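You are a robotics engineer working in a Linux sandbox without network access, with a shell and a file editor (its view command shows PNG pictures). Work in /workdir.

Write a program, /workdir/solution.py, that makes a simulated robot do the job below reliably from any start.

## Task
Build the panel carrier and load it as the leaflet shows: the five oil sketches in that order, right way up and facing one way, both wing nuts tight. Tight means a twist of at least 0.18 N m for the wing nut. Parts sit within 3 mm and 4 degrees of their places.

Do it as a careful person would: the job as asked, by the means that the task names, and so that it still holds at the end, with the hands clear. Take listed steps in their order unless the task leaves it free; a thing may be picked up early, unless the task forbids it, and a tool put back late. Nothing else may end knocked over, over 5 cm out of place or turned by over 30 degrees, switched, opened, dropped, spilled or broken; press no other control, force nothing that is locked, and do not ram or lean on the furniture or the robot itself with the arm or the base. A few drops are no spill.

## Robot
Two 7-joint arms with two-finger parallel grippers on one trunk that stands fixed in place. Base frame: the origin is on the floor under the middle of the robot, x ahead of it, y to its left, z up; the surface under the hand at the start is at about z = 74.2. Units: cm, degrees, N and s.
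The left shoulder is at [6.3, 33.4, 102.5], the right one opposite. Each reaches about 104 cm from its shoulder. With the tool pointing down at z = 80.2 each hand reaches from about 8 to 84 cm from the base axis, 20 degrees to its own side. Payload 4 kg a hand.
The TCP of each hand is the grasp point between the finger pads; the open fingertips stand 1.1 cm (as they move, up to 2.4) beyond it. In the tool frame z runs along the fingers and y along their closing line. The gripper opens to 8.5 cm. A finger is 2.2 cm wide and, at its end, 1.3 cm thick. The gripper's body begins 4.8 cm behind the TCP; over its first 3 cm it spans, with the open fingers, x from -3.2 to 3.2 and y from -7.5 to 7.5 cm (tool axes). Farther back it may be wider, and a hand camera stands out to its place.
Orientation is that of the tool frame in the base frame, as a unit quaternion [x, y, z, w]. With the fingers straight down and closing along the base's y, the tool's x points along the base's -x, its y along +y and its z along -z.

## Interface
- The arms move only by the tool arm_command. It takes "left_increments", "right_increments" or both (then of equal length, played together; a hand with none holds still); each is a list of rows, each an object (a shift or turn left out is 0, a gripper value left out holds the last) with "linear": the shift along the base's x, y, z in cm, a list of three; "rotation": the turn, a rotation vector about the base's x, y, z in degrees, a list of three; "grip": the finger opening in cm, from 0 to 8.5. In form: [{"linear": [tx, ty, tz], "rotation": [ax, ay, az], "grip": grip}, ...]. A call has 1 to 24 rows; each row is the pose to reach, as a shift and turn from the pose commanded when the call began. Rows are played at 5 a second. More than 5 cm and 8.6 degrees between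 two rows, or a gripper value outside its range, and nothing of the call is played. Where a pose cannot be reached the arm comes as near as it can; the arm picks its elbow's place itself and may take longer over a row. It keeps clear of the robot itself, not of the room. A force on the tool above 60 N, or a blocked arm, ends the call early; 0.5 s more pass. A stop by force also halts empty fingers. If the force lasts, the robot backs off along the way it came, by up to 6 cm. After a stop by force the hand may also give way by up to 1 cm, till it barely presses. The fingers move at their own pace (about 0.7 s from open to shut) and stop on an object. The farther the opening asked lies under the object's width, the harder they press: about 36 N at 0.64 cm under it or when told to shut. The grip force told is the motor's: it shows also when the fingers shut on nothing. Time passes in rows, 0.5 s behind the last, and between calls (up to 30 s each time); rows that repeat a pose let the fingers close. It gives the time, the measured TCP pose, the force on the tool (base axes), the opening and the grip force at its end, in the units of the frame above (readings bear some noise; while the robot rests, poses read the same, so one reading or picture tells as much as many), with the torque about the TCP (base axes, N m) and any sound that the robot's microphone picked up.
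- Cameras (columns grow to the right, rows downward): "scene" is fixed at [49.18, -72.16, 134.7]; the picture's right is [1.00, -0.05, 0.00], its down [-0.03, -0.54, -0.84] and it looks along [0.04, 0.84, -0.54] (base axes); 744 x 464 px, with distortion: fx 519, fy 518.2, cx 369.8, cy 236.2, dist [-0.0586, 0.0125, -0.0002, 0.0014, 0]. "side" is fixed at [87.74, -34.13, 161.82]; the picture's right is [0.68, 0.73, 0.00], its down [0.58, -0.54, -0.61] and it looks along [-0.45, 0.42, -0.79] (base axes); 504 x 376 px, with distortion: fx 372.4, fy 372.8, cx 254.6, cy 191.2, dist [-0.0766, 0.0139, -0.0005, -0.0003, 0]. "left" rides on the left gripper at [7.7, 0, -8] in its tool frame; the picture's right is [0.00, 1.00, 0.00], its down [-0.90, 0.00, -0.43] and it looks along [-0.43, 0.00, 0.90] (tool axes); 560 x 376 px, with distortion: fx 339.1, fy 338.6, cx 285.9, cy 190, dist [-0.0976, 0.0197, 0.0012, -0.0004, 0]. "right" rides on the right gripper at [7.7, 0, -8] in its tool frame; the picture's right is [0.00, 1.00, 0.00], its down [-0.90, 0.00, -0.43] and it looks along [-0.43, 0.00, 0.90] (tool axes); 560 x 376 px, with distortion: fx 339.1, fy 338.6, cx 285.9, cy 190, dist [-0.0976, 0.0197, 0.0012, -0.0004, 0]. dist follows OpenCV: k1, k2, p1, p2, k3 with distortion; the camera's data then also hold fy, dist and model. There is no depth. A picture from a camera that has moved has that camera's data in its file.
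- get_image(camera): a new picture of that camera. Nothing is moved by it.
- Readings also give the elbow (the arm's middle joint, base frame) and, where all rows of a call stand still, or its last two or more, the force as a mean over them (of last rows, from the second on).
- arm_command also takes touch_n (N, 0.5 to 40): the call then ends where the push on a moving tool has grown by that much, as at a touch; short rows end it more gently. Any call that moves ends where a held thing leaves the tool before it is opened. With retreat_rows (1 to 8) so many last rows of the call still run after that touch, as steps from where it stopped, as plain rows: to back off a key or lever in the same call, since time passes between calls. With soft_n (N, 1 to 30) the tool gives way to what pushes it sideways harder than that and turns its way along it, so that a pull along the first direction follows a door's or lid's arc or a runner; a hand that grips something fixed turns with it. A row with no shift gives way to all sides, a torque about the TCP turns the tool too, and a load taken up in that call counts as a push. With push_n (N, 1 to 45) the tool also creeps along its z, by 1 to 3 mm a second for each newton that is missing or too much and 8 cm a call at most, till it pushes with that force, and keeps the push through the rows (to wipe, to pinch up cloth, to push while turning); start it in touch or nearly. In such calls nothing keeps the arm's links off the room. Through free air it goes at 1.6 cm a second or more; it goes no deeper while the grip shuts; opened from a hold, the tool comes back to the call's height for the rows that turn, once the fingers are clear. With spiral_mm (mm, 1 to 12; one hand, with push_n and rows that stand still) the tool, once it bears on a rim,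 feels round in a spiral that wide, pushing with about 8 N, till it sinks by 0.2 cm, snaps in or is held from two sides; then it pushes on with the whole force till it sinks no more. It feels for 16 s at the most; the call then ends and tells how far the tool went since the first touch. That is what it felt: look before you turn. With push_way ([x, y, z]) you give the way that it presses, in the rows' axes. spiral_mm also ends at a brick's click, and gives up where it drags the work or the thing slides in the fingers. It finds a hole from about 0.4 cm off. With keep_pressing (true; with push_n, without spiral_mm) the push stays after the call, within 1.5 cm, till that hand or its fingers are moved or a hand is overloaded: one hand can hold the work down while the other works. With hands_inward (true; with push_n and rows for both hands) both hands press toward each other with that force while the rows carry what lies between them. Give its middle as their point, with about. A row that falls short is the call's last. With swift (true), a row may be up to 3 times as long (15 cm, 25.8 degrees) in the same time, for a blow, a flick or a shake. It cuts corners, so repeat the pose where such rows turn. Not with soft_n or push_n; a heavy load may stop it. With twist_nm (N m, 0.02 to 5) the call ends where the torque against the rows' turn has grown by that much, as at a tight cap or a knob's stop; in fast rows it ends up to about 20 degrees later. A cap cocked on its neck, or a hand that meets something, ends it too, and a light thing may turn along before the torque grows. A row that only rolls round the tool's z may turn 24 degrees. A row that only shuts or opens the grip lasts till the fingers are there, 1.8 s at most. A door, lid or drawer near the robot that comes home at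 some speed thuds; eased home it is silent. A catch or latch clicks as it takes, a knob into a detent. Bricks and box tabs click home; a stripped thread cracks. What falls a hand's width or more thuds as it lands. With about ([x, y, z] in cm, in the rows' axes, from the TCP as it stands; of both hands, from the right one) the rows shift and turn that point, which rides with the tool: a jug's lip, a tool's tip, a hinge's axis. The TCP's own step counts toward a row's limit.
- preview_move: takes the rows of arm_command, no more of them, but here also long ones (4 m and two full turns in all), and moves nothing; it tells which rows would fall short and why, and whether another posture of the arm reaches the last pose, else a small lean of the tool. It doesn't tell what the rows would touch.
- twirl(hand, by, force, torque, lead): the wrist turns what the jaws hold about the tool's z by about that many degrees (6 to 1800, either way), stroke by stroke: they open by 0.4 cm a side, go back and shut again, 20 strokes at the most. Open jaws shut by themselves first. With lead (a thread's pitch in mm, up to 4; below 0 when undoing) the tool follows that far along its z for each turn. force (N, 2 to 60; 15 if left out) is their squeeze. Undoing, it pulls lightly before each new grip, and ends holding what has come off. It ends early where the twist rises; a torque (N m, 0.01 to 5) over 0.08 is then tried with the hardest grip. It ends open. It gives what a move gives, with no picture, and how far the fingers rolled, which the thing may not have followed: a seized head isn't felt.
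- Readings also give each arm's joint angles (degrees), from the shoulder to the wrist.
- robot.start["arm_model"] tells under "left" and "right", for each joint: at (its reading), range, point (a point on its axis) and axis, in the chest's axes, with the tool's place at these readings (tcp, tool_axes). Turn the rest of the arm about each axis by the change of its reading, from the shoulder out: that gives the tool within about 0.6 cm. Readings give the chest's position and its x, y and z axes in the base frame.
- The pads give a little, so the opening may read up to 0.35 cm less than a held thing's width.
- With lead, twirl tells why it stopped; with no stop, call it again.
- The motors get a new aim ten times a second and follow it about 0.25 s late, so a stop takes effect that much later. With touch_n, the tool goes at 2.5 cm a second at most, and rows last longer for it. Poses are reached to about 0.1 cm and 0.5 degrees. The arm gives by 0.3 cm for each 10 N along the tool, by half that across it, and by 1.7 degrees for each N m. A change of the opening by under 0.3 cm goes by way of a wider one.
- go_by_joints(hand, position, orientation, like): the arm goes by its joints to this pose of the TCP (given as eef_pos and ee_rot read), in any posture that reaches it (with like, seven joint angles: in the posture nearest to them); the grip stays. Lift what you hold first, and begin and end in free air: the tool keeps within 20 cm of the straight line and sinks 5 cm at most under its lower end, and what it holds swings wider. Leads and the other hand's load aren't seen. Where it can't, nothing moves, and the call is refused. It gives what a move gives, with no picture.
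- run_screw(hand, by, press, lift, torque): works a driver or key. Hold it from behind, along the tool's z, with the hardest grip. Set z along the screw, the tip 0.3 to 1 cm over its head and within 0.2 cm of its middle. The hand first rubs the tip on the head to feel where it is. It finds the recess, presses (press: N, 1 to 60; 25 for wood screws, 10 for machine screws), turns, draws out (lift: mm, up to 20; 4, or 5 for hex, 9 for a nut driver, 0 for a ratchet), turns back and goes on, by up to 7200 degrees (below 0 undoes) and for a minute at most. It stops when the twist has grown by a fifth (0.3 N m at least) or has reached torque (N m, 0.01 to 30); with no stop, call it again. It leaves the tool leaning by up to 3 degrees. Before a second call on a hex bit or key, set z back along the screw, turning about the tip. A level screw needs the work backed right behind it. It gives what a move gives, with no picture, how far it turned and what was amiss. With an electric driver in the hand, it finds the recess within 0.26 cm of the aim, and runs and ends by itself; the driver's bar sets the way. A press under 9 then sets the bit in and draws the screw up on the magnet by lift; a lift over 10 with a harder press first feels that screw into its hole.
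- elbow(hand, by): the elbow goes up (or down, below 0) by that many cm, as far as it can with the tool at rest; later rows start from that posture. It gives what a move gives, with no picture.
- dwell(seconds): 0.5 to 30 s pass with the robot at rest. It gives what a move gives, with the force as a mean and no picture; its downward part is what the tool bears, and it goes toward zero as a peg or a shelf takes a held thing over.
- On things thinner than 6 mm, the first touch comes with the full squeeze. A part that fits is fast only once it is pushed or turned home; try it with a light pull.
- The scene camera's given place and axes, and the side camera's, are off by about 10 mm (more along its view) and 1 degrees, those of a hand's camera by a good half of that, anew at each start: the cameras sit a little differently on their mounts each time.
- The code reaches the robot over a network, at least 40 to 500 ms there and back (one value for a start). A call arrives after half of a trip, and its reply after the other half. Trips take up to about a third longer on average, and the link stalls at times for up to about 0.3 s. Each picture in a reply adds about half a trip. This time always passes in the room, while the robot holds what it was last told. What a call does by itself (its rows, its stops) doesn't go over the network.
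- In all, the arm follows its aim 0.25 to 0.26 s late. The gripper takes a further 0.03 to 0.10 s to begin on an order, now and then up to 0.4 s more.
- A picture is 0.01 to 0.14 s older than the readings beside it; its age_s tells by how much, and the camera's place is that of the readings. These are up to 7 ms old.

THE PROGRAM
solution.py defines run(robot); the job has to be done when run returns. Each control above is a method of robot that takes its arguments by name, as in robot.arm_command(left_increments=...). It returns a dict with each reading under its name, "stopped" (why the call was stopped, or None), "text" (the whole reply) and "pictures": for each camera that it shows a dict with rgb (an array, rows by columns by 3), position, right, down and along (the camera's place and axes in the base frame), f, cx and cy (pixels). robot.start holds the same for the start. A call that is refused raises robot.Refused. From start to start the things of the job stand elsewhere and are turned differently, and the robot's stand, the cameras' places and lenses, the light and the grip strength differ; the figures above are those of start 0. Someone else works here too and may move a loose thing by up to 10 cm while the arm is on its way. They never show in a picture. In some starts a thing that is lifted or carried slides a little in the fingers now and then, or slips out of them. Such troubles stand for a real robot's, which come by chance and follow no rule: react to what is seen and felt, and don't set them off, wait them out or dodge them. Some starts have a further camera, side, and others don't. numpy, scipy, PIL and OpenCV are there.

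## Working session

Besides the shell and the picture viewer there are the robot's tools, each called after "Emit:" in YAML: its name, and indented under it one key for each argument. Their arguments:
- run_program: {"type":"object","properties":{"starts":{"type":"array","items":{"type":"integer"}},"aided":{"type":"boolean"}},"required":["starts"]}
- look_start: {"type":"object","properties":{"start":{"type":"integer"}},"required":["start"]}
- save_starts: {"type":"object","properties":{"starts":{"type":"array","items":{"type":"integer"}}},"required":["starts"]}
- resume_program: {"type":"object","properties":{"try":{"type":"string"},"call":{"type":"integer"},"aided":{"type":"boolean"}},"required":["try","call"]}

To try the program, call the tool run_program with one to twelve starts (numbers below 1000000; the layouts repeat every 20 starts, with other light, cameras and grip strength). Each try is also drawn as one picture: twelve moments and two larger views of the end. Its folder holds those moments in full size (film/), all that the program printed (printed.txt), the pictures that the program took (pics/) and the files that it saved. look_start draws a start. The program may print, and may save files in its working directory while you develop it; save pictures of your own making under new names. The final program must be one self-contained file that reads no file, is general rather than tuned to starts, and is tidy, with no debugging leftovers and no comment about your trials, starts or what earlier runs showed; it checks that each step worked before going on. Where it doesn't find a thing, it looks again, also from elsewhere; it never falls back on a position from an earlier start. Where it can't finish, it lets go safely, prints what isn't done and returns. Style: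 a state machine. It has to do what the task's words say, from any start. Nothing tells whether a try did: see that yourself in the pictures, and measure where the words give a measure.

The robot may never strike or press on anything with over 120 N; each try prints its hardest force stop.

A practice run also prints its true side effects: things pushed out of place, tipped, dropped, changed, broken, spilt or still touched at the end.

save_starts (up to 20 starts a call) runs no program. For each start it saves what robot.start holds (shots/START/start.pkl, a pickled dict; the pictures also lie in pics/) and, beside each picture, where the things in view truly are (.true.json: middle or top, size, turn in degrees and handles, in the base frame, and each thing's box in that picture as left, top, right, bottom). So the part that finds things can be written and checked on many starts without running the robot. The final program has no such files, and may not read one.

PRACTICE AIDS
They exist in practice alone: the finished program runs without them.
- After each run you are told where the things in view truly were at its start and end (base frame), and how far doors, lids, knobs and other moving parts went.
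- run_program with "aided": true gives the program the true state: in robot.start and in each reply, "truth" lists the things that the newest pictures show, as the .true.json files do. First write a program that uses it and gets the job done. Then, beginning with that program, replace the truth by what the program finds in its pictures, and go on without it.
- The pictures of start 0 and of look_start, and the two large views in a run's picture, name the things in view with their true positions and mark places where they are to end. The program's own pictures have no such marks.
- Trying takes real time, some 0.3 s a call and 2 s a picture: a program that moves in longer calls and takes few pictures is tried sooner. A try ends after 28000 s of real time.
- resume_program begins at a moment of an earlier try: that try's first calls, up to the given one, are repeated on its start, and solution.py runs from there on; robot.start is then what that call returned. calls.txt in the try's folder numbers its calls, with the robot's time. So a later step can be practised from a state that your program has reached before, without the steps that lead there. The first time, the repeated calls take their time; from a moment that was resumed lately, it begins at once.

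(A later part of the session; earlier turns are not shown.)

```bash
cd /workdir; cat src/a_geometry.py src/b_parts.py
```

```text
import contextlib
import functools
import itertools
import math

import cv2
import numpy as np
from scipy import fft, ndimage
from scipy.cluster.vq import kmeans2
from scipy.optimize import least_squares
from scipy.sparse import csgraph, coo_array
from scipy.spatial import ConvexHull, cKDTree
from scipy.spatial.transform import Rotation

UP = np.array([0.0, 0.0, 1.0])


# ---------------------------------------------------------------- poses (4 x 4, cm, degrees)

def pose(position=(0, 0, 0), turn=(0, 0, 0)):
    """The pose with this position and this rotation vector."""
    matrix = np.eye(4)
    matrix[:3, :3] = Rotation.from_rotvec(np.array(turn, float), degrees=True).as_matrix()
    matrix[:3, 3] = position
    return matrix


def upright(position, yaw):
    return pose(position, (0, 0, yaw))


def lifted(place, height):
    return pose((0, 0, height)) @ place


def inverse(matrix):
    return np.linalg.inv(matrix)


def apply(matrix, points):
    return np.asarray(points, float) @ matrix[:3, :3].T + matrix[:3, 3]


def turn_of(matrix):
    return Rotation.from_matrix(matrix[:3, :3]).as_rotvec(degrees=True)


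def yaw_of(matrix):
    return math.degrees(math.atan2(matrix[1, 0], matrix[0, 0]))


def tilt_of(matrix):
    return math.degrees(math.acos(min(1.0, max(-1.0, matrix[2, 2]))))


def wrap(angle, period=360.0):
    return (angle + period / 2) % period - period / 2


def angle_between(a, b):
    return math.degrees(math.atan2(np.linalg.norm(np.cross(a, b)), np.dot(a, b)))


def unit(vectors):
    vectors = np.asarray(vectors, float)
    return vectors / (np.linalg.norm(vectors, axis=-1, keepdims=True) + 1e-12)


def distance(a, b):
    """The level distance between two poses."""
    return float(np.linalg.norm(a[:2, 3] - b[:2, 3]))


def turned(place, point, turn):
    """The pose turned by a rotation vector about a point."""
    return pose(point, turn) @ pose(np.negative(point)) @ place


def from_axes(position, axes):
    left, _, right = np.linalg.svd(np.array(axes, float).T)
    matrix = pose(position)
    matrix[:3, :3] = left @ right
    return matrix


HALF_TURN = upright((0, 0, 0), 180)


# ---------------------------------------------------------------- shapes

def box(x, y, z):
    return np.array(list(itertools.product(x, y, z)), float)


def ring(centre, u, v, count=20):
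    angles = np.linspace(0, 2 * np.pi, count, endpoint=False)[:, None]
    return np.array(centre, float) + np.cos(angles) * u + np.sin(angles) * v


def cylinder(start, end, radius, end_radius=None):
    axis = unit(np.subtract(end, start))
    u = unit(np.cross(axis, (0.0, 1.0, 0.0) if abs(axis[1]) < 0.9 else UP))
    v = np.cross(axis, u)
    end_radius = end_radius or radius
    return np.vstack([ring(start, radius * u, radius * v), ring(end, end_radius * u, end_radius * v)])


class Solids:
    """A union of convex solids, each given by its corners."""

    def __init__(self, solids):
        self.solids = solids
        self.hulls = [ConvexHull(solid) for solid in solids]
        self.planes = [np.unique(np.round(hull.equations, 6), axis=0) for hull in self.hulls]
        self.corners = np.vstack(solids)
        self.low, self.high = self.corners.min(0), self.corners.max(0)
        self.middle = (self.low + self.high) / 2
        self.radius = float(np.linalg.norm(self.corners - self.middle, axis=1).max())

    def at(self, place):
        return [apply(place, solid) for solid in self.solids]

    def clearance(self, points):
        """About how far each point lies outside."""
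        return np.min([(points @ p[:, :3].T + p[:, 3]).max(1) for p in self.planes], axis=0)

    def hides(self, points, eye, grow=-0.01):
        """Which points lie behind the solids, seen from the eye."""
        hidden = np.zeros(len(points), bool)
        for planes in self.planes:
            at_point = points @ planes[:, :3].T + planes[:, 3] - grow
            slope = planes[:, :3] @ eye + planes[:, 3] - grow - at_point
            slope[np.abs(slope) < 1e-9] = 1e-9
            crossing = -at_point / slope
            enter = np.where(slope < 0, crossing, 0).max(1)
            leave = np.where(slope > 0, crossing, 1).min(1)
            hidden |= np.maximum(enter, 0) < np.minimum(leave, 1)
        return hidden


class Shape(Solids):
    """Solids with sample points on their edges and round the holes in their top."""

    def __init__(self, solids, holes=(), spacing=0.25, least=1):
        super().__init__(solids)
        self.holes = holes
        edges = [edge for hull in self.hulls for edge in self._edges(hull)]
        for centre, radius in holes:
            rim = ring(centre, (radius, 0, 0), (0, radius, 0))
            edges += [(a, b, UP, UP) for a, b in zip(rim, np.roll(rim, 1, 0))]
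        samples, weights = [], []
        for a, b, first, second in edges:
            count = max(least, round(np.linalg.norm(b - a) / spacing))
            samples += [(a + (b - a) * (k + 0.5) / count, unit(b - a), first, second) for k in range(count)]
            weights += [min(1.0, (6 / count) ** 0.5)] * count
        points, tangents, first, second = np.array(samples).transpose(1, 0, 2)
        cosine = (first * second).sum(1)
        sharp = (cosine < 0.8) | (cosine > 0.9999)
        outside = points + 0.004 * (first + second)
        across = 0.02 * unit(first - second) * sharp[:, None]
        keep = np.minimum(self.clearance(outside + across), self.clearance(outside - across)) > 0
        self.points, self.tangents, self.sharp = points[keep], tangents[keep], sharp[keep]
        self.normals, self.weights = np.stack([first[keep], second[keep]]), np.array(weights)[keep]

    @staticmethod
    def _edges(hull):
        for i, neighbours in enumerate(hull.neighbors):
            for j in neighbours[neighbours > i]:
                first, second = hull.equations[i, :3], hull.equations[j, :3]
                if first @ second < 0.9999:
                    a, b = hull.points[np.intersect1d(hull.simplices[i], hull.simplices[j])]
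                    yield a, b, first, second

    def patches(self):
        """Some patches of the open surface: their middles, and their normals scaled by their share of it."""
        random = np.random.default_rng(0)
        triangles = np.vstack([hull.points[hull.simplices] for hull in self.hulls])
        areas = np.linalg.norm(np.cross(triangles[:, 1] - triangles[:, 0], triangles[:, 2] - triangles[:, 0]), axis=1)
        drawn = random.choice(len(triangles), 4000, p=areas / areas.sum())
        points = np.einsum('nk,nkj->nj', random.dirichlet((1, 1, 1), len(drawn)), triangles[drawn])
        normals = np.vstack([hull.equations[:, :3] for hull in self.hulls])[drawn]
        free = self.clearance(points + 0.6 * normals) > 0
        points, normals = points[free], normals[free]
        labels = kmeans2(np.c_[points, 0.2 * self.radius * normals], 70, minit='++', seed=0)[1]
        groups = [labels == label for label in np.unique(labels)]
        return np.array([points[g].mean(0) for g in groups]), np.array([normals[g].sum(0) / len(points) for g in groups])

    def outline(self, eye):
        """The edge samples that show from the eye, as rows: point, tangent, outward way on a silhouette, weight."""
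        facing = ((eye - self.points) * self.normals).sum(2) > 0
        shown = np.where(self.sharp, facing.any(0), facing[0] != facing[1])
        shown[shown] = ~self.hides(self.points[shown], eye)
        outward = self.normals.sum(0) * (facing[0] != facing[1])[:, None]
        return np.c_[self.points, self.tangents, outward, self.weights][shown]


def relief(solids, xy, grow):
    """The lowest and the highest point over each level point of some convex solids, widened by a length."""
    low, high = np.full(xy.shape[:-1], np.inf), np.full(xy.shape[:-1], -np.inf)
    for solid in solids:
        planes = ConvexHull(solid).equations
        near = ((xy > solid[:, :2].min(0) - grow) & (xy < solid[:, :2].max(0) + grow)).all(-1)
        slope = np.where(np.abs(planes[:, 2]) < 1e-6, 1e-6, planes[:, 2])
        z = (grow * np.hypot(planes[:, 0], planes[:, 1]) - xy[near] @ planes[:, :2].T - planes[:, 3]) / slope
        enter = np.where(slope < 0, z, solid[:, 2].min()).max(1)
        leave = np.where(slope > 0, z, solid[:, 2].max()).min(1)
        low[near] = np.minimum(low[near], np.where(enter < leave, enter, np.inf))
        high[near] = np.maximum(high[near], np.where(enter < leave, leave, -np.inf))
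    return low, high


# ---------------------------------------------------------------- the parts
# Each part's frame has its origin in the middle of its foot, x along its length and z up.

HOUSING_Z, DECK_Z = 1.2, 1.7
ROD_X, ROD_TOP = 8.62, 14.05
BOARD_TOP, BORE_Y, GROOVE_PITCH, GROOVE_FLOOR = 10.86, -0.4, 2.0, 0.6
SKETCH_TOP, SLOT_Z = 10.0, 0.6
BAR_TOP, GRIP_Z = 1.1, 4.33
HUB_TOP, NUT_TOP, THREAD_PITCH = 1.0, 2.26, 0.1
NUT_SEAT_Z = HOUSING_Z + BOARD_TOP + BAR_TOP
LEAFLET_WIDTH, LEAFLET_DEPTH, LEAFLET_HEIGHT = 42.0, 18.6, 26.5


def base_shape():
    width = (-5.8, 5.8)
    solids = [box((-10.8, 10.8), width, (0, HOUSING_Z))]
    solids += [box(x, width, (HOUSING_Z, DECK_Z)) for x in ((-10.8, -9.48), (-6.95, 6.95), (9.48, 10.8))]
    solids += [cylinder((x, 0, HOUSING_Z), (x, 0, ROD_TOP), 0.29) for x in (-ROD_X, ROD_X)]
    return Shape(solids)


def board_shape():
    """The grooves are on the +y side."""
    walls = [-5.6] + [k * GROOVE_PITCH + side * 0.28 for k in range(-2, 3) for side in (-1, 1)] + [5.6]
    solids = [box((-5.6, 5.6), (-1.2, GROOVE_FLOOR), (0, BOARD_TOP))]
    solids += [box(rib, (GROOVE_FLOOR, 1.2), (0, BOARD_TOP)) for rib in zip(walls[::2], walls[1::2])]
    return Shape(solids, [((0, BORE_Y, BOARD_TOP), 0.355)], spacing=0.2)


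def handle_shape():
    solids = [box((-10.4, 10.4), (-1.5, 1.5), (0, BAR_TOP)), cylinder((-3.6, 0, GRIP_Z), (3.6, 0, GRIP_Z), 0.45)]
    solids += [cylinder((x, 0, BAR_TOP), (x, 0, GRIP_Z - 0.8), 0.45) for x in (-4.5, 4.5)]
    return Shape(solids, [((x, 0, BAR_TOP), 0.365) for x in (-ROD_X, ROD_X)], spacing=0.2)


def nut_shape():
    wings = [cylinder((x, -0.2, 1.58), (x, 0.2, 1.58), 0.66) for x in (-1.2, 1.2)]
    return Shape([cylinder((0, 0, 0), (0, 0, HUB_TOP), 0.85)] + wings, [((0, 0, HUB_TOP), 0.31)], spacing=0.1)


def leaflet_shape():
    """The origin is the middle of the lower edge; the sheet leans back toward +y."""
    side = [(0, 0), (LEAFLET_DEPTH, LEAFLET_HEIGHT), (LEAFLET_DEPTH, 0)]
    return Shape([np.array([(x, y, z) for x in (-LEAFLET_WIDTH / 2, LEAFLET_WIDTH / 2) for y, z in side])],
                 spacing=0.5)


BASE, BOARD, HANDLE, NUT, LEAFLET = base_shape(), board_shape(), handle_shape(), nut_shape(), leaflet_shape()
SKETCH = Shape([box((-7.5, 7.5), (-0.2, 0.2), (0, SKETCH_TOP))], least=6)
STAND = Shape([box((-5.5, 5.5), (-13.5, 13.5), (0, 2.4))])
# Either end of a board may be its top.
FLIP = turned(np.eye(4), BOARD.middle, (0, 180, 0))


class Thing:
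    """A part on the table, and where it was last seen.

    It is lost while it has to be looked for, and astray unless it stands on the table or in the stand.
    """

    def __init__(self, name, shape, place=None):
        self.name, self.shape, self.pose = name, shape, place
        self.lost = self.astray = False
        self.colour = name if shape is SKETCH else None

    @property
    def middle(self):
        return apply(self.pose, self.shape.middle)


# ---------------------------------------------------------------- the gripper, in its tool frame

WRIST_BACK = 30.95
CAMERA_MOUNT = pose((7.695, 0, -7.97), (-19.98, -19.98, 88.38))


def fingertip(opening):
    """How far the fingertips stand beyond the TCP."""
    return 2.38 - 1.28 * (max(opening - 0.6, 0.0) / 7.9) ** 2


def fingers(opening):
    tip, half = fingertip(opening), opening / 2
    solids = []
    for side in (-1, 1):
        solids.append(box((-1.1, 1.1), (side * half, side * (half + 1.35)), (tip - 3.8, tip)))
        solids.append(box((-1.5, 1.5), (side * half, side * (half + 1.9)), (tip - 6, tip - 2.6)))
        solids.append(box((-1.9, 1.9), (0, side * min(7.5, half + 5.8)), (-8, tip - 5.0)))
    return solids


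def hand_solids(opening):
    body = [box((-3.3, 3.3), (-6.5, 6.5), (-9, -4.8)), cylinder((0, 0, -9), (0, 0, -36), 4.8)[::2],
            box((-5.5, 0), (-2.5, 2.5), (-13, -8.7)), box((4.5, 11), (-2.5, 2.5), (-13, -6.3)),
            box((3, 8), (-5, 5), (-22, -14.5))]
    return fingers(opening) + body
```

```bash
cd /workdir; cat src/d_hand.py src/e_scene.py
```

```text
# ---------------------------------------------------------------- moving a hand

DOWN = pose(turn=(0, 180, 0))
ROWS_PER_CALL = 20
FELL_SHORT = 'fell short'
UPPER_ARM, FOREARM = 42.08, 31.43
LEAST_REACH, NEAR_REACH, EASY_REACH, FULL_REACH = 27.0, 33.0, 69.0, 73.0


def pointing_down(position, yaw, pitch=0.0):
    """A tool pose with the fingers down. At yaw 0 the camera is on the -x side; pitch -25 aims it straight down."""
    return upright(position, yaw) @ pose(turn=(0, -pitch, 0)) @ DOWN


def lean_and_yaw(tool):
    """Splits a tool's orientation into a yaw about the vertical and the lean (a rotation vector) that follows it."""
    axis = np.cross(-UP, tool[:3, 2])
    lean = unit(axis) * math.degrees(math.atan2(np.linalg.norm(axis), -tool[2, 2]))
    return lean, yaw_of(pose(turn=-lean) @ tool @ DOWN)


def increments(start, poses):
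    return [{'linear': (p[:3, 3] - start[:3, 3]).tolist(), 'rotation': turn_of(p @ inverse(start)).tolist()} for p in poses]


class Hand:
    """One arm with its gripper and camera."""

    def __init__(self, robot, name):
        self.robot, self.name = robot, name
        self.side = 1 if name == 'left' else -1
        start = robot.start
        model = start['arm_model'][name]
        chest = from_axes(start['chest position'], start['chest axes'])
        self.shoulder = apply(chest, model['point'][1])
        self.roll_sign = -np.sign(np.dot(model['axis'][6], model['tool_axes'][2]))
        self.reading, self.bias = start, np.eye(4)
        self.easy_angles = self.angles
        self.eye = Eye(CAMERA_MOUNT)

    def read_pose(self):
        matrix = pose(self.reading[self.name + '_eef_pos'])
        matrix[:3, :3] = Rotation.from_quat(self.reading[self.name + '_ee_rot']).as_matrix()
        return matrix

    @property
    def tool(self):
        """The tool's pose as read, less the small bias that the last picture's camera pose showed."""
        return self.read_pose() @ self.bias

    @property
    def opening(self):
        return self.reading[self.name + '_width']

    @property
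    def force(self):
        return np.array(self.reading.get(self.name + '_mean force') or self.reading[self.name + '_ft_force'])

    @property
    def torque(self):
        return np.array(self.reading[self.name + '_wrist_torque'])

    @property
    def angles(self):
        return list(self.reading[self.name + '_joint angles'])

    @property
    def wrist(self):
        """About the present twist, told by the last joint and so not limited to one turn."""
        return 180 + self.roll_sign * self.angles[6]

    def stretch(self, tool):
        """The distance from the shoulder to the wrist at a tool pose."""
        return float(np.linalg.norm(apply(tool, (0, 0, -WRIST_BACK)) - self.shoulder))

    def bearing(self, position):
        return math.degrees(math.atan2(position[1] - self.shoulder[1], position[0] - self.shoulder[0]))

    def twist(self, tool):
        """The tool's yaw from the arm's bearing, 0 to 360: the wrist's range ends near both of these."""
        return (lean_and_yaw(tool)[1] - self.bearing(tool[:3, 3])) % 360

    def joints(self, tool):
        """About where the shoulder, the raised elbow and the wrist are at a tool pose within reach."""
        wrist = apply(tool, -WRIST_BACK * UP)
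        way, span = unit(wrist - self.shoulder), self.stretch(tool)
        cosine = (UPPER_ARM ** 2 + span ** 2 - FOREARM ** 2) / (2 * UPPER_ARM * span)
        upper_arm = cosine * way + math.sqrt(1 - cosine ** 2) * unit(UP - way * way[2])
        return self.shoulder, self.shoulder + UPPER_ARM * upper_arm, wrist

    def limb(self, tool):
        """Points along the arm at a tool pose within reach."""
        shoulder, elbow, wrist = self.joints(tool)
        return np.vstack([np.linspace(shoulder, elbow, 8), np.linspace(elbow, wrist, 6)])

    def wrist_angles(self, tool):
        """About how far the wrist is bent and rolled at a tool pose within reach."""
        shoulder, elbow, wrist = self.joints(tool)
        axis = np.cross(wrist - elbow, tool[:3, 2])
        axis *= np.sign(axis @ np.cross(UP, wrist - shoulder))
        return angle_between(wrist - elbow, tool[:3, 2]), angle_between(axis, -tool[:3, 1])

    def within_reach(self, tool):
        """The pose, raised or leaned outward as far as the arm needs to reach it easily."""
        while self.stretch(tool) < NEAR_REACH:
            tool = lifted(tool, 1)
        axis = unit(np.cross(tool[:3, 3] - self.shoulder, UP))
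        for lean in range(0, 61):
            leaned = pose(tool[:3, 3], lean * axis) @ pose(-tool[:3, 3]) @ tool
            if self.stretch(leaned) <= EASY_REACH:
                break
        return leaned

    def path(self, target, step, turn_step):
        """Poses from the present one to the target; the wrist turns the way that its range allows."""
        twist = self.wrist + wrap(self.twist(self.tool) - self.wrist)
        here, there = self.tool[:3, 3], target[:3, 3]
        (lean, yaw), (new_lean, new_yaw) = lean_and_yaw(self.tool), lean_and_yaw(target)
        turn = wrap(new_yaw - yaw)
        if abs(turn) > 12 or distance(self.tool, target) > 5:
            turn = self.twist(target) + self.bearing(there) - twist - self.bearing(here)
        count = max(1, math.ceil(np.linalg.norm(there - here) / step),
                    math.ceil(math.hypot(turn, np.linalg.norm(new_lean - lean)) / turn_step))
        return [pose(here + share * (there - here), lean + share * (new_lean - lean))
                @ pointing_down((0, 0, 0), yaw + share * turn) for share in np.arange(1, count + 1) / count]

    def play(self, poses, grip=None, **options):
        """One call through these poses. Returns why it was stopped, or None."""
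        rows = increments(self.tool, poses)
        if grip is not None:
            for row in rows:
                row['grip'] = min(float(grip), 8.5)
        self.reading = self.robot.arm_command(**{self.name + '_increments': rows}, **options)
        stopped = self.reading['stopped']
        miss = inverse(poses[-1]) @ self.tool
        if not stopped and (np.linalg.norm(miss[:3, 3]) > 0.8 or np.linalg.norm(turn_of(miss)) > 3):
            stopped = FELL_SHORT
        return stopped

    def move(self, target, grip=None, step=3.5, turn_step=8.0, rest=1, **options):
        """Goes straight to a pose. Returns why it was stopped, or None."""
        poses = self.path(target, step, turn_step)
        calls = math.ceil(len(poses) / ROWS_PER_CALL)
        for k in range(calls):
            part = poses[k * len(poses) // calls:(k + 1) * len(poses) // calls]
            stopped = self.play(part + part[-1:] * (rest if k == calls - 1 else 0), grip, **options)
            if stopped:
                return stopped
        return None

    def shift(self, by, **options):
        return self.move(pose(by) @ self.tool, **options)

    def roll(self, by, step, **options):
        """Turns the downward tool about the vertical, counterclockwise from above for by > 0."""
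        count = math.ceil(abs(by) / step)
        return self.play([self.tool @ upright((0, 0, 0), -by * (k + 1) / count) for k in range(count)], **options)

    def unwind(self, limit):
        """Goes back to an easy posture, a little higher, if one of the arm's rolling joints has wound past the limit."""
        if max(abs(angle) for angle in self.angles[:5:2]) > limit:
            tool = self.within_reach(lifted(self.tool, 6))
            self.reading = self.robot.go_by_joints(
                hand=self.name, position=tool[:3, 3].tolist(), like=self.easy_angles[:6] + self.angles[6:],
                orientation=Rotation.from_matrix(tool[:3, :3]).as_quat().tolist())

    def set_grip(self, opening):
        return self.play([self.tool] * 2, opening)

    def view(self):
        picture = self.robot.get_image(camera=self.name)['pictures'][self.name]
        view = View(picture, self.eye, self.opening)
        bias = inverse(self.read_pose()) @ view.tool
        if np.linalg.norm(bias[:3, 3]) < 0.2 and np.linalg.norm(turn_of(bias)) < 0.5:
            self.bias = bias
        return view

    def viewpoint(self, target, yaw, pitch, span):
        """The tool pose from which the camera has the target a little above the picture's middle, at that distance."""
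        camera = pointing_down((0, 0, 0), yaw, pitch) @ self.eye.mount
        return pointing_down(np.asarray(target) - apply(camera, span * unit((0, -0.1, 1))), yaw, pitch)


# ---------------------------------------------------------------- what stands where

TABLE = ((18, -58), (84, 55))
# How far a guess may be off, along and about a thing's own axes.
ON_TABLE = (0.5, 0.5, 0.01, 0.02, 0.02, 5)
IN_STAND = (0.5, 0.5, 0.01, 1.0, 0.02, 5)
IN_CARRIER = (0.3, 0.3, 0.2, 0.3, 0.3, 2)
LEAST_SUPPORT = 0.4


class Look:
    """How a kind of thing is searched for: by a template of some cue at a level over its foot."""

    def __init__(self, cue, level, template, radius, yaws, least_score, foot=0.0, freedom=ON_TABLE):
        self.cue, self.level, self.template, self.radius, self.yaws = cue, level, template, radius, yaws
        self.least_score, self.foot, self.freedom = least_score, foot, freedom


LOOKS = {
    'base': Look('wood', 1.5, footprint(BASE, 1.0, 1.5), 14.5, (0, 180), 0.55),
    'board': Look('wood', BOARD_TOP, footprint(BOARD, 10.8, 1.0), 7.2, (0, 360), 0.55),
    'handle': Look('wood', BAR_TOP, footprint(HANDLE, 1.0, 1.0), 12.0, (0, 180), 0.5),
    'nut': Look('yellow', 1.3, footprint(NUT, 0.97, 1.2), 3.8, (0, 180), 0.45),
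    'leaflet': Look('paper', 0.0, lower_edge, 24.5, (-135, -45), 0.6),
    **{colour: Look(colour, SKETCH_TOP, top_edge, 10.0, (0, 360), 0.5, SLOT_Z, IN_STAND) for colour in HUES},
}


def best_views(views, shape, place, count=6):
    points = apply(place, shape.points[::7])
    merit = [view.unblocked(points).mean() / np.linalg.norm(view.camera()[:3, 3] - place[:3, 3]) ** 0.5
             for view in views]
    return [views[k] for k in np.argsort(merit)[::-1][:count] if merit[k] > 0.02]


def gap_between(shape, place, other):
    """About how far a shape at a place is from another thing."""
    relative = inverse(other.pose) @ place
    reach = np.linalg.norm(shape.corners, axis=1).max() + np.linalg.norm(other.shape.corners, axis=1).max()
    if np.linalg.norm(relative[:3, 3]) > reach + 5:
        return 5.0
    return min(other.shape.clearance(apply(relative, shape.points)).min(),
               shape.clearance(apply(inverse(relative), other.shape.points)).min())


class Scene:
    """The things of the job. The carrier is the base with all that has been fitted to it."""

    def __init__(self, table_z):
        self.table_z, self.outline = table_z, None
        self.base, self.handle = Thing('base', BASE, np.eye(4)), Thing('handle', HANDLE)
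        self.leaflet = Thing('leaflet', LEAFLET)
        self.boards = [Thing('board', BOARD) for _ in range(2)]
        self.nuts = [Thing('nut', NUT) for _ in range(2)]
        self.sketches = {colour: Thing(colour, SKETCH) for colour in HUES}
        self.stand, self.table = Thing('stand', STAND), Thing('table', None, np.eye(4))
        self.sought = [*self.boards, self.handle, self.leaflet, *self.sketches.values(), *self.nuts]
        self.things = [self.base, self.stand, *self.sought]
        self.carrier, self.order, self.slots = [self.base], None, {}
        self.failed_takes = []

    def loose(self):
        return [thing for thing in self.sought if thing not in self.carrier]

    def parts_of(self, host):
        return self.carrier if host is self.base else [host]

    def others(self, *left_out):
        return [thing for thing in self.things if thing.pose is not None and not thing.lost and thing not in left_out]

    def carrier_parts(self):
        return [Thing(part.name, part.shape, inverse(self.base.pose) @ part.pose) for part in self.carrier]

    def move_carrier(self, place):
        change = place @ inverse(self.base.pose)
        for part in self.carrier:
            part.pose = change @ part.pose

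    @contextlib.contextmanager
    def supposing(self, thing, place, astray):
        """Has a thing at another place for a while."""
        last, thing.pose, thing.astray = (thing.pose, thing.astray), place, astray
        try:
            yield
        finally:
            thing.pose, thing.astray = last

    def room(self, shape, place, *left_out):
        return min(gap_between(shape, place, thing) for thing in self.others(*left_out))

    def facing(self, sketch, place, views):
        """Above 0 if the views show that a sketch at that place has its paint in front (-y), below 0 if behind."""
        votes = []
        for view in views:
            camera = unit(apply(inverse(place), view.camera()[:3, 3]) - SKETCH_TOP * UP)
            if abs(camera[1]) > 0.12:
                side = np.sign(camera[1])
                face = apply(place, [(x, 0.22 * side, z) for x in range(-6, 7) for z in range(3, 10)])
                rgb = sample(view.balanced(), view.project(face)[None])
                votes += list(side * (bare(rgb) - paint(rgb, sketch.name))[0, view.unblocked(face, self.others(sketch))])
        return sum(votes) / (len(votes) + 20)

    def level(self, place, foot=0.0):
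        return upright((*place[:2, 3], self.table_z + foot), yaw_of(place))

    def fit_stray(self, thing, guess, views):
        shape = thing.shape
        freedom = [0.2 + shape.radius / 20] * 3 + [3 + 25 / shape.radius] * 3
        return fit_edges(alone(shape), guess, best_views(views, shape, guess), freedom, self.others(thing),
                         pivot=shape.middle)

    def fit_resting(self, thing, guess, views):
        frame = pose(apply(guess, thing.shape.middle))
        part = Thing('', thing.shape, inverse(frame) @ guess)
        fit = fit_edges([part], frame, best_views(views, thing.shape, guess), ON_TABLE, self.others(thing), 14)
        return Fit(fit.pose @ part.pose, fit.support)

    def fit_loose(self, thing, guess, views):
        look, top = LOOKS[thing.name], thing.shape.high * UP
        fit = fit_edges(alone(thing.shape), self.level(guess, look.foot), views, look.freedom, self.others(thing), 14,
                        top, thing.colour)
        return Fit(self.level(fit.pose @ pose(top), look.foot), fit.support, fit.cross_support)

    def fit_carrier(self, guess, views, *left_out):
        return fit_edges(self.carrier_parts(), self.level(guess), views, ON_TABLE, self.others(*self.carrier, *left_out))

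    def guesses(self, thing, views, region):
        """The likely places of a loose thing in a region, with their scores, best first."""
        look = LOOKS[thing.name]
        z = self.table_z + look.foot + look.level
        found = [(score, self.level(place, look.foot))
                 for score, place in candidates(views, look.cue, z, look.template, look.radius, look.yaws, region)]
        return [(score, place) for score, place in found if score > look.least_score and not self.taken(thing, place)]

    def search(self, thing, views, guesses):
        """The pose, near one of the guesses, that the views bear out best, or None."""
        if thing.colour and guesses:
            guesses = [(guesses[0][0], guesses[0][1] @ pose((along, 0, 0))) for along in (0, -1.3, 1.3)]
        found = []
        for score, place in guesses:
            fit = self.fit_loose(thing, place, best_views(views, thing.shape, place))
            if fit.support > LEAST_SUPPORT:
                found.append((score + fit.support, fit.pose))
            if len(found) == 3:
                break
        if not found:
            return None
        place = max(found, key=lambda entry: entry[0])[1]
        if thing.colour and self.facing(thing, place, views) < 0:
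            return place @ HALF_TURN
        return place

    def search_carrier(self, views, region=TABLE, *left_out):
        """Looks for the carrier by its base and by the tops of its boards. Returns whether it was found."""
        fits = []
        for shape, name in ((BASE, 'base'), (BOARD, 'board')):
            look, parts = LOOKS[name], [part for part in self.carrier_parts() if part.shape is shape]
            if not parts:
                continue
            z = self.table_z + parts[0].pose[2, 3] + look.level
            for _, place in candidates(views, look.cue, z, look.template, look.radius, look.yaws, region, count=3):
                for turn in (np.eye(4), HALF_TURN):
                    guess = self.level(place @ inverse(parts[0].pose) @ turn)
                    fit = self.fit_carrier(guess, best_views(views, BASE, guess), *left_out)
                    if fit.support > LEAST_SUPPORT + 0.1:
                        turned = abs(yaw_of(inverse(self.base.pose) @ fit.pose))
                        fits.append((fit.support - 0.03 * turned / 180, fit.pose))
        if fits:
            self.move_carrier(max(fits, key=lambda entry: entry[0])[1])
        return bool(fits)

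    def search_loose(self, things, views, region=TABLE):
        """Finds some standing things anew. Returns those that were not found; they stay as they were known."""
        last = {thing: (thing.pose, thing.lost, thing.astray) for thing in things}
        # The sketches hide one another, so all are placed roughly before any is fitted.
        for thing in things:
            thing.pose, thing.lost, thing.astray = None, False, False
        rough = {sketch: self.guesses(sketch, views, region) for sketch in things if sketch.colour}
        for sketch, guesses in rough.items():
            sketch.pose = guesses[0][1] if guesses else None
        self.place_stand()
        for thing in things:
            thing.pose = self.search(thing, views, rough[thing] if thing.colour else self.guesses(thing, views, region))
        self.place_stand()
        unseen = [thing for thing in things if thing.pose is None]
        for thing in unseen:
            thing.pose, thing.lost, thing.astray = last[thing]
        return unseen

    def review(self, views, centre):
        """Looks whether the carrier and the parts near a point are still in their places; marks those that are not."""
        fit = self.fit_carrier(self.base.pose, views)
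        if fit.support > LEAST_SUPPORT + 0.1:
            self.move_carrier(fit.pose)
        for thing in self.others(*self.carrier, self.stand, self.leaflet):
            if not thing.colour and np.linalg.norm(thing.middle - centre) < 20:
                fit = self.fit_resting(thing, thing.pose, views)
                self.note('review', thing.name, fit.support)
                thing.lost = fit.support < LEAST_SUPPORT
                thing.pose = thing.pose if thing.lost else fit.pose

    def find(self, thing, views, region):
        """Finds a lost part in a region, standing or not. Returns whether it was found."""
        if thing.colour and not thing.astray:
            return thing not in self.search_loose([s for s in self.loose() if s.colour and not s.astray], views, region)
        guesses = [(1, self.stand.pose @ pose(self.slots[thing]))] if thing.colour else self.guesses(thing, views, region)
        return self.hunt(thing, views, region, self.search(thing, views, guesses))

    def hunt(self, thing, views, region, standing=None):
        """Finds a thing however it lies; standing: a place where it seems to stand. Returns whether it was found."""
        clues, shape = Clues(self, thing, views), thing.shape
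        guesses = [guess for place in clues.likely_poses(region)[:4] for guess in look_alikes(shape, place)]
        fits = [self.fit_stray(thing, guess, views) for guess in guesses]
        rests = distinct([settled(shape, fit.pose, self.table_z) for fit in sorted(fits, key=lambda f: -f.support)], shape)
        rests = [self.fit_resting(thing, settled(shape, guess, self.table_z), views) for place in rests[:3]
                 for guess in look_alikes(shape, place) if self.room(shape, place, thing) > -0.5]
        spots = [] if standing is None else [self.fit_loose(thing, standing, best_views(views, shape, standing))]
        fits = [fit for fit in fits + rests if fit.support > LEAST_SUPPORT - 0.05] + spots
        merits = [clues.merit_of(fit.pose) for fit in fits]
        self.note('hunt', thing.name, *[(round(m, 2), round(f.support, 2), 'R' * (f in rests) + 'S' * (f in spots), round(tilt_of(f.pose))) for m, f in zip(merits, fits)])
        if not fits or (not spots and max(merits) < 0.15):
            return False
        best = max(zip(fits, merits), key=lambda entry: entry[0].support + entry[1] / max(0.3, *merits)
                   + 0.15 * (entry[0] in rests) + 0.25 * (entry[0] in spots))[0]
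        thing.astray = not (best in spots or best in rests and stands(shape, best.pose))
        if thing.colour and thing.astray:
            thing.pose = self.orient_sketch(thing, best.pose, views)
        else:
            thing.pose = standing if best in spots else right_way_up(shape, best.pose)
        return True

    def orient_sketch(self, sketch, place, views):
        """Of the four poses with one outline: that with the paint where it shows, and least turned since the fall."""
        places = [turned(place, apply(place, SKETCH.middle), 180 * way) for way in (np.zeros(3), *place[:3, :3].T)]
        places = [place for place in places if sketch.pose is None or place[:3, 0] @ sketch.pose[:3, 0] >= 0]
        return max(places, key=lambda place: self.facing(sketch, place, views))

    def place_stand(self):
        """The stand lies under its sketches: in their middle while it is full, and after that it moves with them."""
        inside = [sketch for sketch in self.others(*self.carrier) if sketch.colour and not sketch.astray]
        if len(inside) == len(self.sketches):
            middle = np.median([sketch.pose[:2, 3] for sketch in inside], 0)
            self.stand.pose = upright((*middle, self.table_z), yaw_of(inside[0].pose))
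            self.slots = {sketch: apply(inverse(self.stand.pose), sketch.pose[:3, 3]) for sketch in inside}
        elif inside and self.slots:
            yaw = yaw_of(self.stand.pose) + wrap(yaw_of(inside[0].pose) - yaw_of(self.stand.pose), 180)
            self.stand.pose = upright(inside[0].pose[:3, 3], yaw) @ pose(-self.slots[inside[0]])

    def taken(self, thing, place):
        """Whether the thing at that place would lie inside another one."""
        core = apply(place, (thing.shape.solids[0] + thing.shape.solids[0].mean(0)) / 2)
        core = np.vstack([core, core.mean(0)])
        return any(other.shape.clearance(apply(inverse(other.pose), core)).min() < 0
                   for other in self.others(thing, self.stand))
```

```bash
cd /workdir; cat src/e_stray.py; sed -n 1,190p src/f_plan.py
```

```text
# ---------------------------------------------------------------- things that have fallen

# The ways, in a part's frame, that can point down when it rests on the table.
UNDERSIDES = {BOARD: np.vstack([np.eye(3), -np.eye(3)]), SKETCH: [(0, 1, 0), (0, -1, 0)],
              HANDLE: [(0, 0, -1), (0, 0.953, 0.302), (0, -0.953, 0.302)],
              NUT: [(0, 0, -1), (0, 0, 1), (0, 0.887, 0.462), (0, -0.887, 0.462)]}


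class Terrain:
    """The height of all things but some, on a level grid."""

    def __init__(self, scene, *left_out):
        self.plan = Plan(scene.outline[:, :2].min(0) - 15, scene.outline[:, :2].max(0) + 15, 0.7)
        solids = [solid for thing in scene.others(*left_out) for solid in thing.shape.at(thing.pose)]
        self.tops = np.maximum(relief(solids, self.plan.xy, 0.4)[1], scene.table_z - 5)
        table = relief([np.vstack([scene.outline, scene.outline - UP])], self.plan.xy, 0)[1]
        self.inset, self.room = self.depth(np.isfinite(table)), self.depth(self.tops < scene.table_z)

    def blocked(self, solids, origin):
        """For each cell, whether the solids would meet anything if they were shifted level from the origin to there."""
        solids = [solid - np.multiply(origin, (1, 1, 0)) for solid in solids]
        reach = self.plan.step * math.ceil(np.abs(np.vstack(solids)[:, :2]).max() / self.plan.step + 1)
        low = relief(solids, Plan((-reach, -reach), (reach + 0.1, reach + 0.1), self.plan.step).xy, 0.4)[0][::-1, ::-1]
        near = low < self.tops.max() + 1
        return ndimage.grey_dilation(self.tops, footprint=near, structure=-np.where(near, low, 0), mode='nearest') > -0.3

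    def depth(self, area):
        """How far each cell lies inside an area."""
        return ndimage.distance_transform_edt(area) * self.plan.step

    def routes(self, start, toll, goals):
        """The cheapest routes from a point to some of the goal cells, in the order of their cost, as level shifts."""
        cells = np.arange(toll.size).reshape(toll.shape)
        steps = [(cells[1:-1, 1:-1].ravel(), np.roll(cells, way, (0, 1))[1:-1, 1:-1].ravel(), math.hypot(*way))
                 for way in ((1, 0), (0, 1), (1, 1), (1, -1))]
        sources, targets, costs = np.hstack([(a, b, length * (toll.flat[a] + toll.flat[b])) for a, b, length in steps])
        graph = coo_array((costs, (sources.astype(np.int32), targets.astype(np.int32))), shape=(toll.size,) * 2)
        first, points = cells[self.plan.index(start)], self.plan.xy.reshape(-1, 2)
        totals, before = csgraph.dijkstra(graph.tocsr(), directed=False, indices=first, return_predecessors=True)
        for goal in sorted(cells[::4, ::4][goals[::4, ::4]], key=totals.__getitem__):
            route = [goal]
            while route[-1] != first:
                route.append(before[route[-1]])
            yield points[route[::-1]] - points[first]


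class Clues:
    """Where some views show a missing thing's stuff that no other thing accounts for (1), and where they lack it (-1)."""

    def __init__(self, scene, thing, views):
        self.shape, self.views, self.table_z = thing.shape, views, scene.table_z
        self.images = [self._image(scene, thing, view) for view in views]
        terrain = Terrain(scene, thing)
        self.plan, self.ground = terrain.plan, np.maximum(ndimage.grey_dilation(terrain.tops, 3), scene.table_z)

    @staticmethod
    def _image(scene, thing, view):
        def clear_of(things):
            return ~view.cover([solid for other in things for solid in other.shape.at(other.pose)])

        rgb, others = view.balanced(), scene.others(thing)
        open_table, colour = clear_of(others), 'yellow' if thing.shape is NUT else thing.colour
        stuff = timber(rgb) * open_table * (0.4 + 0.6 * (bare(rgb) if thing.colour else 1 - bare(rgb)))
        if colour:
            alike = [other for other in others
                     if other is scene.leaflet or colour == ('yellow' if other.shape is NUT else other.colour)]
            stuff = np.maximum(0.8 * stuff, paint(rgb, colour) * clear_of(alike))
        if thing.shape is HANDLE:
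            dark = np.clip((85 - rgb.max(2)) / 15, 0, 1) * np.clip((18 - np.ptp(rgb, axis=2)) / 6, 0, 1)
            stuff = np.maximum(stuff, dark * view.cover([scene.outline]))
        worth = (stuff - (1 - stuff) * open_table) * ~view.finger_mask()
        return cv2.GaussianBlur(worth.astype(np.float32), (0, 0), 1.0)

    def merit(self, turns, middles):
        """How much of the clues the shape covers in each of many poses, less a toll for hanging in the air."""
        patches, normals = self.shape.patches
        points = np.einsum('nij,kj->nki', turns, patches - self.shape.middle) + middles[:, None]
        total = 0
        for image, view in zip(self.images, self.views):
            way = view.camera()[:3, 3] - middles
            span = np.linalg.norm(way, axis=1, keepdims=True)
            sizes = np.abs(np.einsum('nij,ni->nj', turns, way / span) @ normals.T) * (35 / span) ** 2
            total = total + (sizes * sample(image, view.project(points))).sum(1)
        gap = (points[..., 2] - self.ground[self.plan.index(points)]).min(1)
        return 2 * total / len(self.views) - 0.1 * np.maximum(gap - 0.1 * self.shape.radius, 0)

    def merit_of(self, place):
        return float(self.merit(place[None, :3, :3], apply(place, [self.shape.middle]))[0])

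    def likely_poses(self, region, count=8000):
        """The distinct poses in a region that cover the clues best: many are drawn, and the good ones improved."""
        shape, random = self.shape, np.random.default_rng(0)
        plan = Plan(*region, 0.6)
        grid = np.array([plan.points(self.table_z + height) for height in np.arange(0.3, 17, 0.8)])
        worth = np.array([sum(sample(image, view.project(layer)) for image, view in zip(self.images, self.views))
                          for layer in grid]).ravel()
        odds = np.maximum(worth - 0.4 * worth.max(), 0).astype(float) ** 2
        if worth.max() < 0.5:
            return []
        middles = grid.reshape(-1, 3)[random.choice(len(odds), count, p=odds / odds.sum())]
        middles += 0.15 * shape.radius * random.normal(size=middles.shape)
        middles[:count // 4, 2] = self.table_z
        square = Rotation.create_group('O')[random.integers(24, size=count // 2)]
        level = Rotation.from_rotvec(random.uniform(0, 2 * np.pi, (count // 2, 1)) * UP) * square
        turns = np.vstack([level.as_matrix(), Rotation.random(count // 2, random_state=0).as_matrix()])

        def merit_over_table():
            middles[:, 2] = np.maximum(middles[:, 2], self.table_z - (turns[:, 2] @ (shape.corners - shape.middle).T).min(1))
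            return self.merit(turns, middles)

        merits = merit_over_table()
        for kept, scale in zip((160, 100, 80, 50, 40, 40, 25, 20, 20, 20), np.geomspace(0.3, 0.015, 10)):
            each = 4000 // kept
            parents = np.repeat(np.argsort(-merits)[:kept], each)
            noise = scale * random.normal(size=(len(parents), 6)) * (random.random((len(parents), 6)) < 0.6)
            noise[::each] = 0
            turns = Rotation.from_rotvec(noise[:, :3]).as_matrix() @ turns[parents]
            middles = middles[parents] + 0.7 * shape.radius * noise[:, 3:]
            merits = merit_over_table()
            best = merits.reshape(kept, each).argmax(1) + each * np.arange(kept)
            turns, middles, merits = turns[best], middles[best], merits[best]
        return distinct([from_axes(middles[k], turns[k].T) @ pose(-shape.middle) for k in np.argsort(-merits)], shape)


def distinct(places, shape):
    """Leaves out the poses at which the shape covers nearly the same ground as at an earlier one."""
    found = []
    for place in places:
        points = apply(place, shape.points[::5])
        if all(shape.clearance(apply(inverse(other), points)).max() > 0.06 * shape.radius for other in found):
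            found.append(place)
    return found


def settled(shape, place, table_z):
    """The nearest pose in which a part rests on the table."""
    down = min(np.array(UNDERSIDES[shape]) @ place[:3, :3].T, key=lambda way: way[2])
    place = turned(place, apply(place, shape.middle), angle_between(down, -UP) * unit(np.cross(down, -UP)))
    return lifted(place, table_z - apply(place, shape.corners)[:, 2].min())


def look_alikes(shape, place):
    """The poses that give nearly the same outline: a board is almost square, and the slim parts may be rolled over."""
    if shape is BOARD:
        return [place @ turned(turned(np.eye(4), shape.middle, (0, quarter, 0)), shape.middle, (0, 0, half))
                for quarter in (0, 90) for half in (0, 180)]
    pivot = shape.middle if shape is NUT else BAR_TOP / 2 * UP
    return [place @ turned(np.eye(4), pivot, (roll, 0, 0)) for roll in ((0,) if shape is SKETCH else (0, 112, -112))]


def right_way_up(shape, place):
    """Either end of a board may be its top."""
    return place @ FLIP if shape is BOARD and place[2, 2] < 0 else place


def stands(shape, place, within=5):
    return tilt_of(right_way_up(shape, place)) < within


# ---------------------------------------------------------------- choosing a hand and a grasp

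STROKE_START, LIFT, BACK_OFF = 280.0, 8.0, 6.0


class Grip:
    """One way to hold a kind of part.

    width: between the pads; opening: to come down with; grasps: tool poses in the part's frame, each with a cost;
    looks: level shifts of the tool, in its own axes, that show the seat well.
    """

    def __init__(self, width, opening, grasps, looks=((-4, 0), (0, 0))):
        self.width, self.opening, self.looks = width, opening, looks
        self.grasps = [(tips @ pose(-fingertip(width) * UP), cost) for tips, cost in grasps]
        pads = [np.vstack(ends) for ends in zip(fingers(opening)[::3], fingers(width)[::3])]
        self.hand_shape = Shape(pads + hand_solids(opening), spacing=0.7)


def from_above(tips, middle, pitches=(0,), yaws=(0, 180)):
    """Poses of the fingertips over a part's centre of mass.

    tips: their least height over its foot; middle: the height at which the pads bear; pitches, yaws: turns of the
    hand about its closing line and about the vertical, the best pitch first.
    """
    for pitch, yaw in itertools.product(pitches, yaws):
        tool = pointing_down(middle * UP, yaw, pitch)
        yield tool @ pose((middle - tips - 1.1 * abs(tool[2, 0])) / -tool[2, 2] * UP), abs(pitch - pitches[0]) / 5


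def from_aside(point, yaw, pitches, beyond, aside=0.0, mirrors=(np.eye(4),)):
    """Poses of the fingertips a length beyond and beside a point of a part, and beyond its mirror images."""
    for pitch, mirror, half, roll in itertools.product(pitches, mirrors, *[(np.eye(4), HALF_TURN)] * 2):
        yield mirror @ half @ pointing_down(point, yaw, pitch) @ pose((aside, 0, beyond)) @ roll, 6.0


# The first grip of each kind is the one for fitting; the others only serve to fetch a part from an awkward place.
GRIPS = {
    BOARD: [Grip(2.4, 4.2, from_above(7.4, 9.1, (0, 15, -10)), looks=((-7, 0), (0, 0))),
            Grip(2.4, 4.2, from_above(7.4, 9.1, (30, -25))),
            Grip(2.4, 4.2, from_aside((-3.7, 0, 9.0), 0, (30, 45, 60), 1.5, mirrors=(np.eye(4), FLIP)))],
    SKETCH: [Grip(0.4, 2.2, from_above(6.6, 8.3, (5, 15, 25, -12)), looks=((-5, 4), (-2, 0)))],
    HANDLE: [Grip(0.9, 3.0, from_above(1.9, GRIP_Z, (-15, -25, 0)), looks=((-2, 4), (0, 0))),
             Grip(0.9, 3.0, from_above(2.4, GRIP_Z, (20, 35, -35))),
             Grip(0.9, 2.4, from_aside((4.5, 0, 2.5), 90, (60, -60, 88, -88), 0.45))],
    NUT: [Grip(0.4, 2.2, from_above(1.15, 1.7)),
          Grip(0.4, 2.2, from_above(1.1, 1.7, (15, -15, 30, -30))),
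          Grip(3.72, 5.2, from_above(0.3, 1.58, (0, 15, -15, 30, -30, 45, -45), yaws=(90, 270))),
          Grip(0.4, 4.2, from_above(1.1, 1.7, (15, -15, 30, -30), yaws=(35, 145, 215, 325))),
          Grip(3.72, 5.2, from_aside((0, 0, 1.58), 90, (70, 88, 94), 0.22, 0.7)),
          Grip(3.72, 5.2, from_aside((0, 0, 1.58), 90, (0, 20, 40, 60, 80, 110, 125, 150, 170), 0.15))],
}


def strain(hand, tool):
    """How ill a pose suits an arm; infinite where the arm cannot take it."""
    stretch, twist = hand.stretch(tool), abs(hand.twist(tool) - 180)
    if not LEAST_REACH < stretch < FULL_REACH or twist > 162 or apply(tool, -WRIST_BACK * UP)[0] < 15:
        return math.inf
    bend, roll = hand.wrist_angles(tool)
    if bend > 112 or roll > 165:
        return math.inf
    return max(0, stretch - 62) ** 2 / 25 + max(0, 38 - stretch) ** 2 / 25 + (twist / 130) ** 4


def cramp(scene, hand_shape, tools, *left_out, least=0.2):
    """How little room a hand has at some poses; infinite where it has less than the least."""
    room = math.inf
    for tool in tools:
        room = min(room, scene.room(hand_shape, tool, *left_out))
        if room < least:
            return math.inf
    return 30 * max(0.0, 1.0 - room)


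def corridor(tool, slanting):
    """Poses on the way to a tool pose: straight down to it, or down and then along its axis."""
    if not slanting:
        return [lifted(tool, height) for height in (0, 3, 6, 10)]
    return [lifted(tool @ pose(-back * UP), height) for back, height in ((0, 0), (3, 0), (BACK_OFF, 0), (BACK_OFF, 7))]


class Transfer:
    """Taking a part with a hand and a grasp (a pose in the part's frame) to a seat in a host's frame."""

    def __init__(self, part, hand, grip, grasp, host, seat):
        self.part, self.hand, self.grip, self.grasp, self.host, self.seat = part, hand, grip, grasp, host, seat
        self.cost, self.failures, self.full_overlap = 0.0, 0, self.overlap()

    @property
    def fitting(self):
        return self.host.shape is BASE

    @property
    def slanting(self):
        """Whether the hand comes along its own axis, and not straight down."""
        return self.part.astray or not self.fitting

    @property
    def entry(self):
        """How far over its seat the part first meets what guides it."""
        if not self.fitting:
            return STAND.high[2] - SLOT_Z if self.part.colour else 0.0
        return (HOUSING_Z + BOARD_TOP if self.part.colour else ROD_TOP) - self.seat[2, 3]

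    def take(self, back=0.0):
        """The tool's pose for taking the part, a length back on its way there."""
        tool = self.part.pose @ self.grasp
        return tool @ pose(-back * UP) if self.slanting else lifted(tool, back)

    def put(self, height=0.0):
        """The tool's pose with the part in its seat, raised by a height."""
        return lifted(self.host.pose @ self.seat @ self.grasp, height)

    def held_pose(self):
        return self.hand.tool @ inverse(self.grasp)

    def misfit(self):
        """The held part's pose in the frame of its seat."""
        return inverse(self.host.pose @ self.seat) @ self.held_pose()

    def pads(self):
        """The point between the pads, in the part's frame."""
        return apply(self.grasp, (0, 0, 1.0))

    def slid(self, drop, angle):
        """The grasp after the part has slid down by a length and turned between the pads, about its y axis."""
        return pose(self.pads() + drop * UP, (0, -angle, 0)) @ pose(-self.pads()) @ self.grasp

    def leading_end(self):
        """The end of the part (1 or -1 along its x) that lies under the camera."""
        return np.sign(apply(self.grasp, CAMERA_MOUNT[:3, 3])[0])

    def overlap(self):
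        """How far the fingers reach down over the part's top."""
        tips = apply(self.grasp, [(x, 0, fingertip(self.grip.width)) for x in (-1.1, 1.1)])
        return self.part.shape.high[2] - tips[:, 2].min()

    def take_cost(self, scene):
        hand, tool, shape = self.hand, self.take(), self.grip.hand_shape
        cost = max(strain(hand, lifted(tool, height)) for height in (0, LIFT))
        if self.slanting:
            cost = max(cost, strain(hand, self.take(BACK_OFF)))
        if cost == math.inf or apply(tool, shape.corners)[:, 2].min() < scene.table_z - 0.1:
            return math.inf
        cost += 15 * sum(np.abs(tool - failed).max() < 0.25 for failed in scene.failed_takes)
        return cost + cramp(scene, shape, corridor(tool, self.slanting), self.part, least=0 if self.part.astray else 0.2)

    def put_strain(self):
        cost = strain(self.hand, self.put(self.entry + 0.8))
        if not self.fitting:
            cost = max(cost, strain(self.hand, corridor(self.put(), True)[-1]))
        elif self.part.shape is NUT:
            cost += abs(self.hand.twist(self.put()) - STROKE_START) / 10
        return cost

    def put_cost(self, scene):
        cost = self.put_strain()
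        if cost == math.inf:
            return cost
        tools = corridor(self.put(), not self.fitting)
        return cost + cramp(scene, self.grip.hand_shape, tools, self.part, *scene.parts_of(self.host))


def plan(scene, hands, part, seats):
    """The easiest transfer of a part to one of some seats in the carrier, or None."""
    options, grip = [], GRIPS[part.shape][0]
    for hand, (grasp, cost) in itertools.product(hands, grip.grasps):
        best = min((Transfer(part, hand, grip, grasp, scene.base, seat) for seat in seats), key=Transfer.put_strain)
        best.cost = cost + best.put_cost(scene)
        if best.cost < math.inf:
            best.cost += best.take_cost(scene)
        options.append(best)
    return cheapest(options)


def cheapest(options):
    return min((option for option in options if option and option.cost < math.inf), key=lambda option: option.cost,
               default=None)


def next_parts(scene):
    """The parts of the leaflet's first step that is not done."""
    steps = [scene.boards, *([scene.sketches[colour]] for colour in scene.order), [scene.handle], scene.nuts]
    return next(filter(None, ([part for part in step if part not in scene.carrier] for step in steps)), [])


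def free_seats(scene, part):
```

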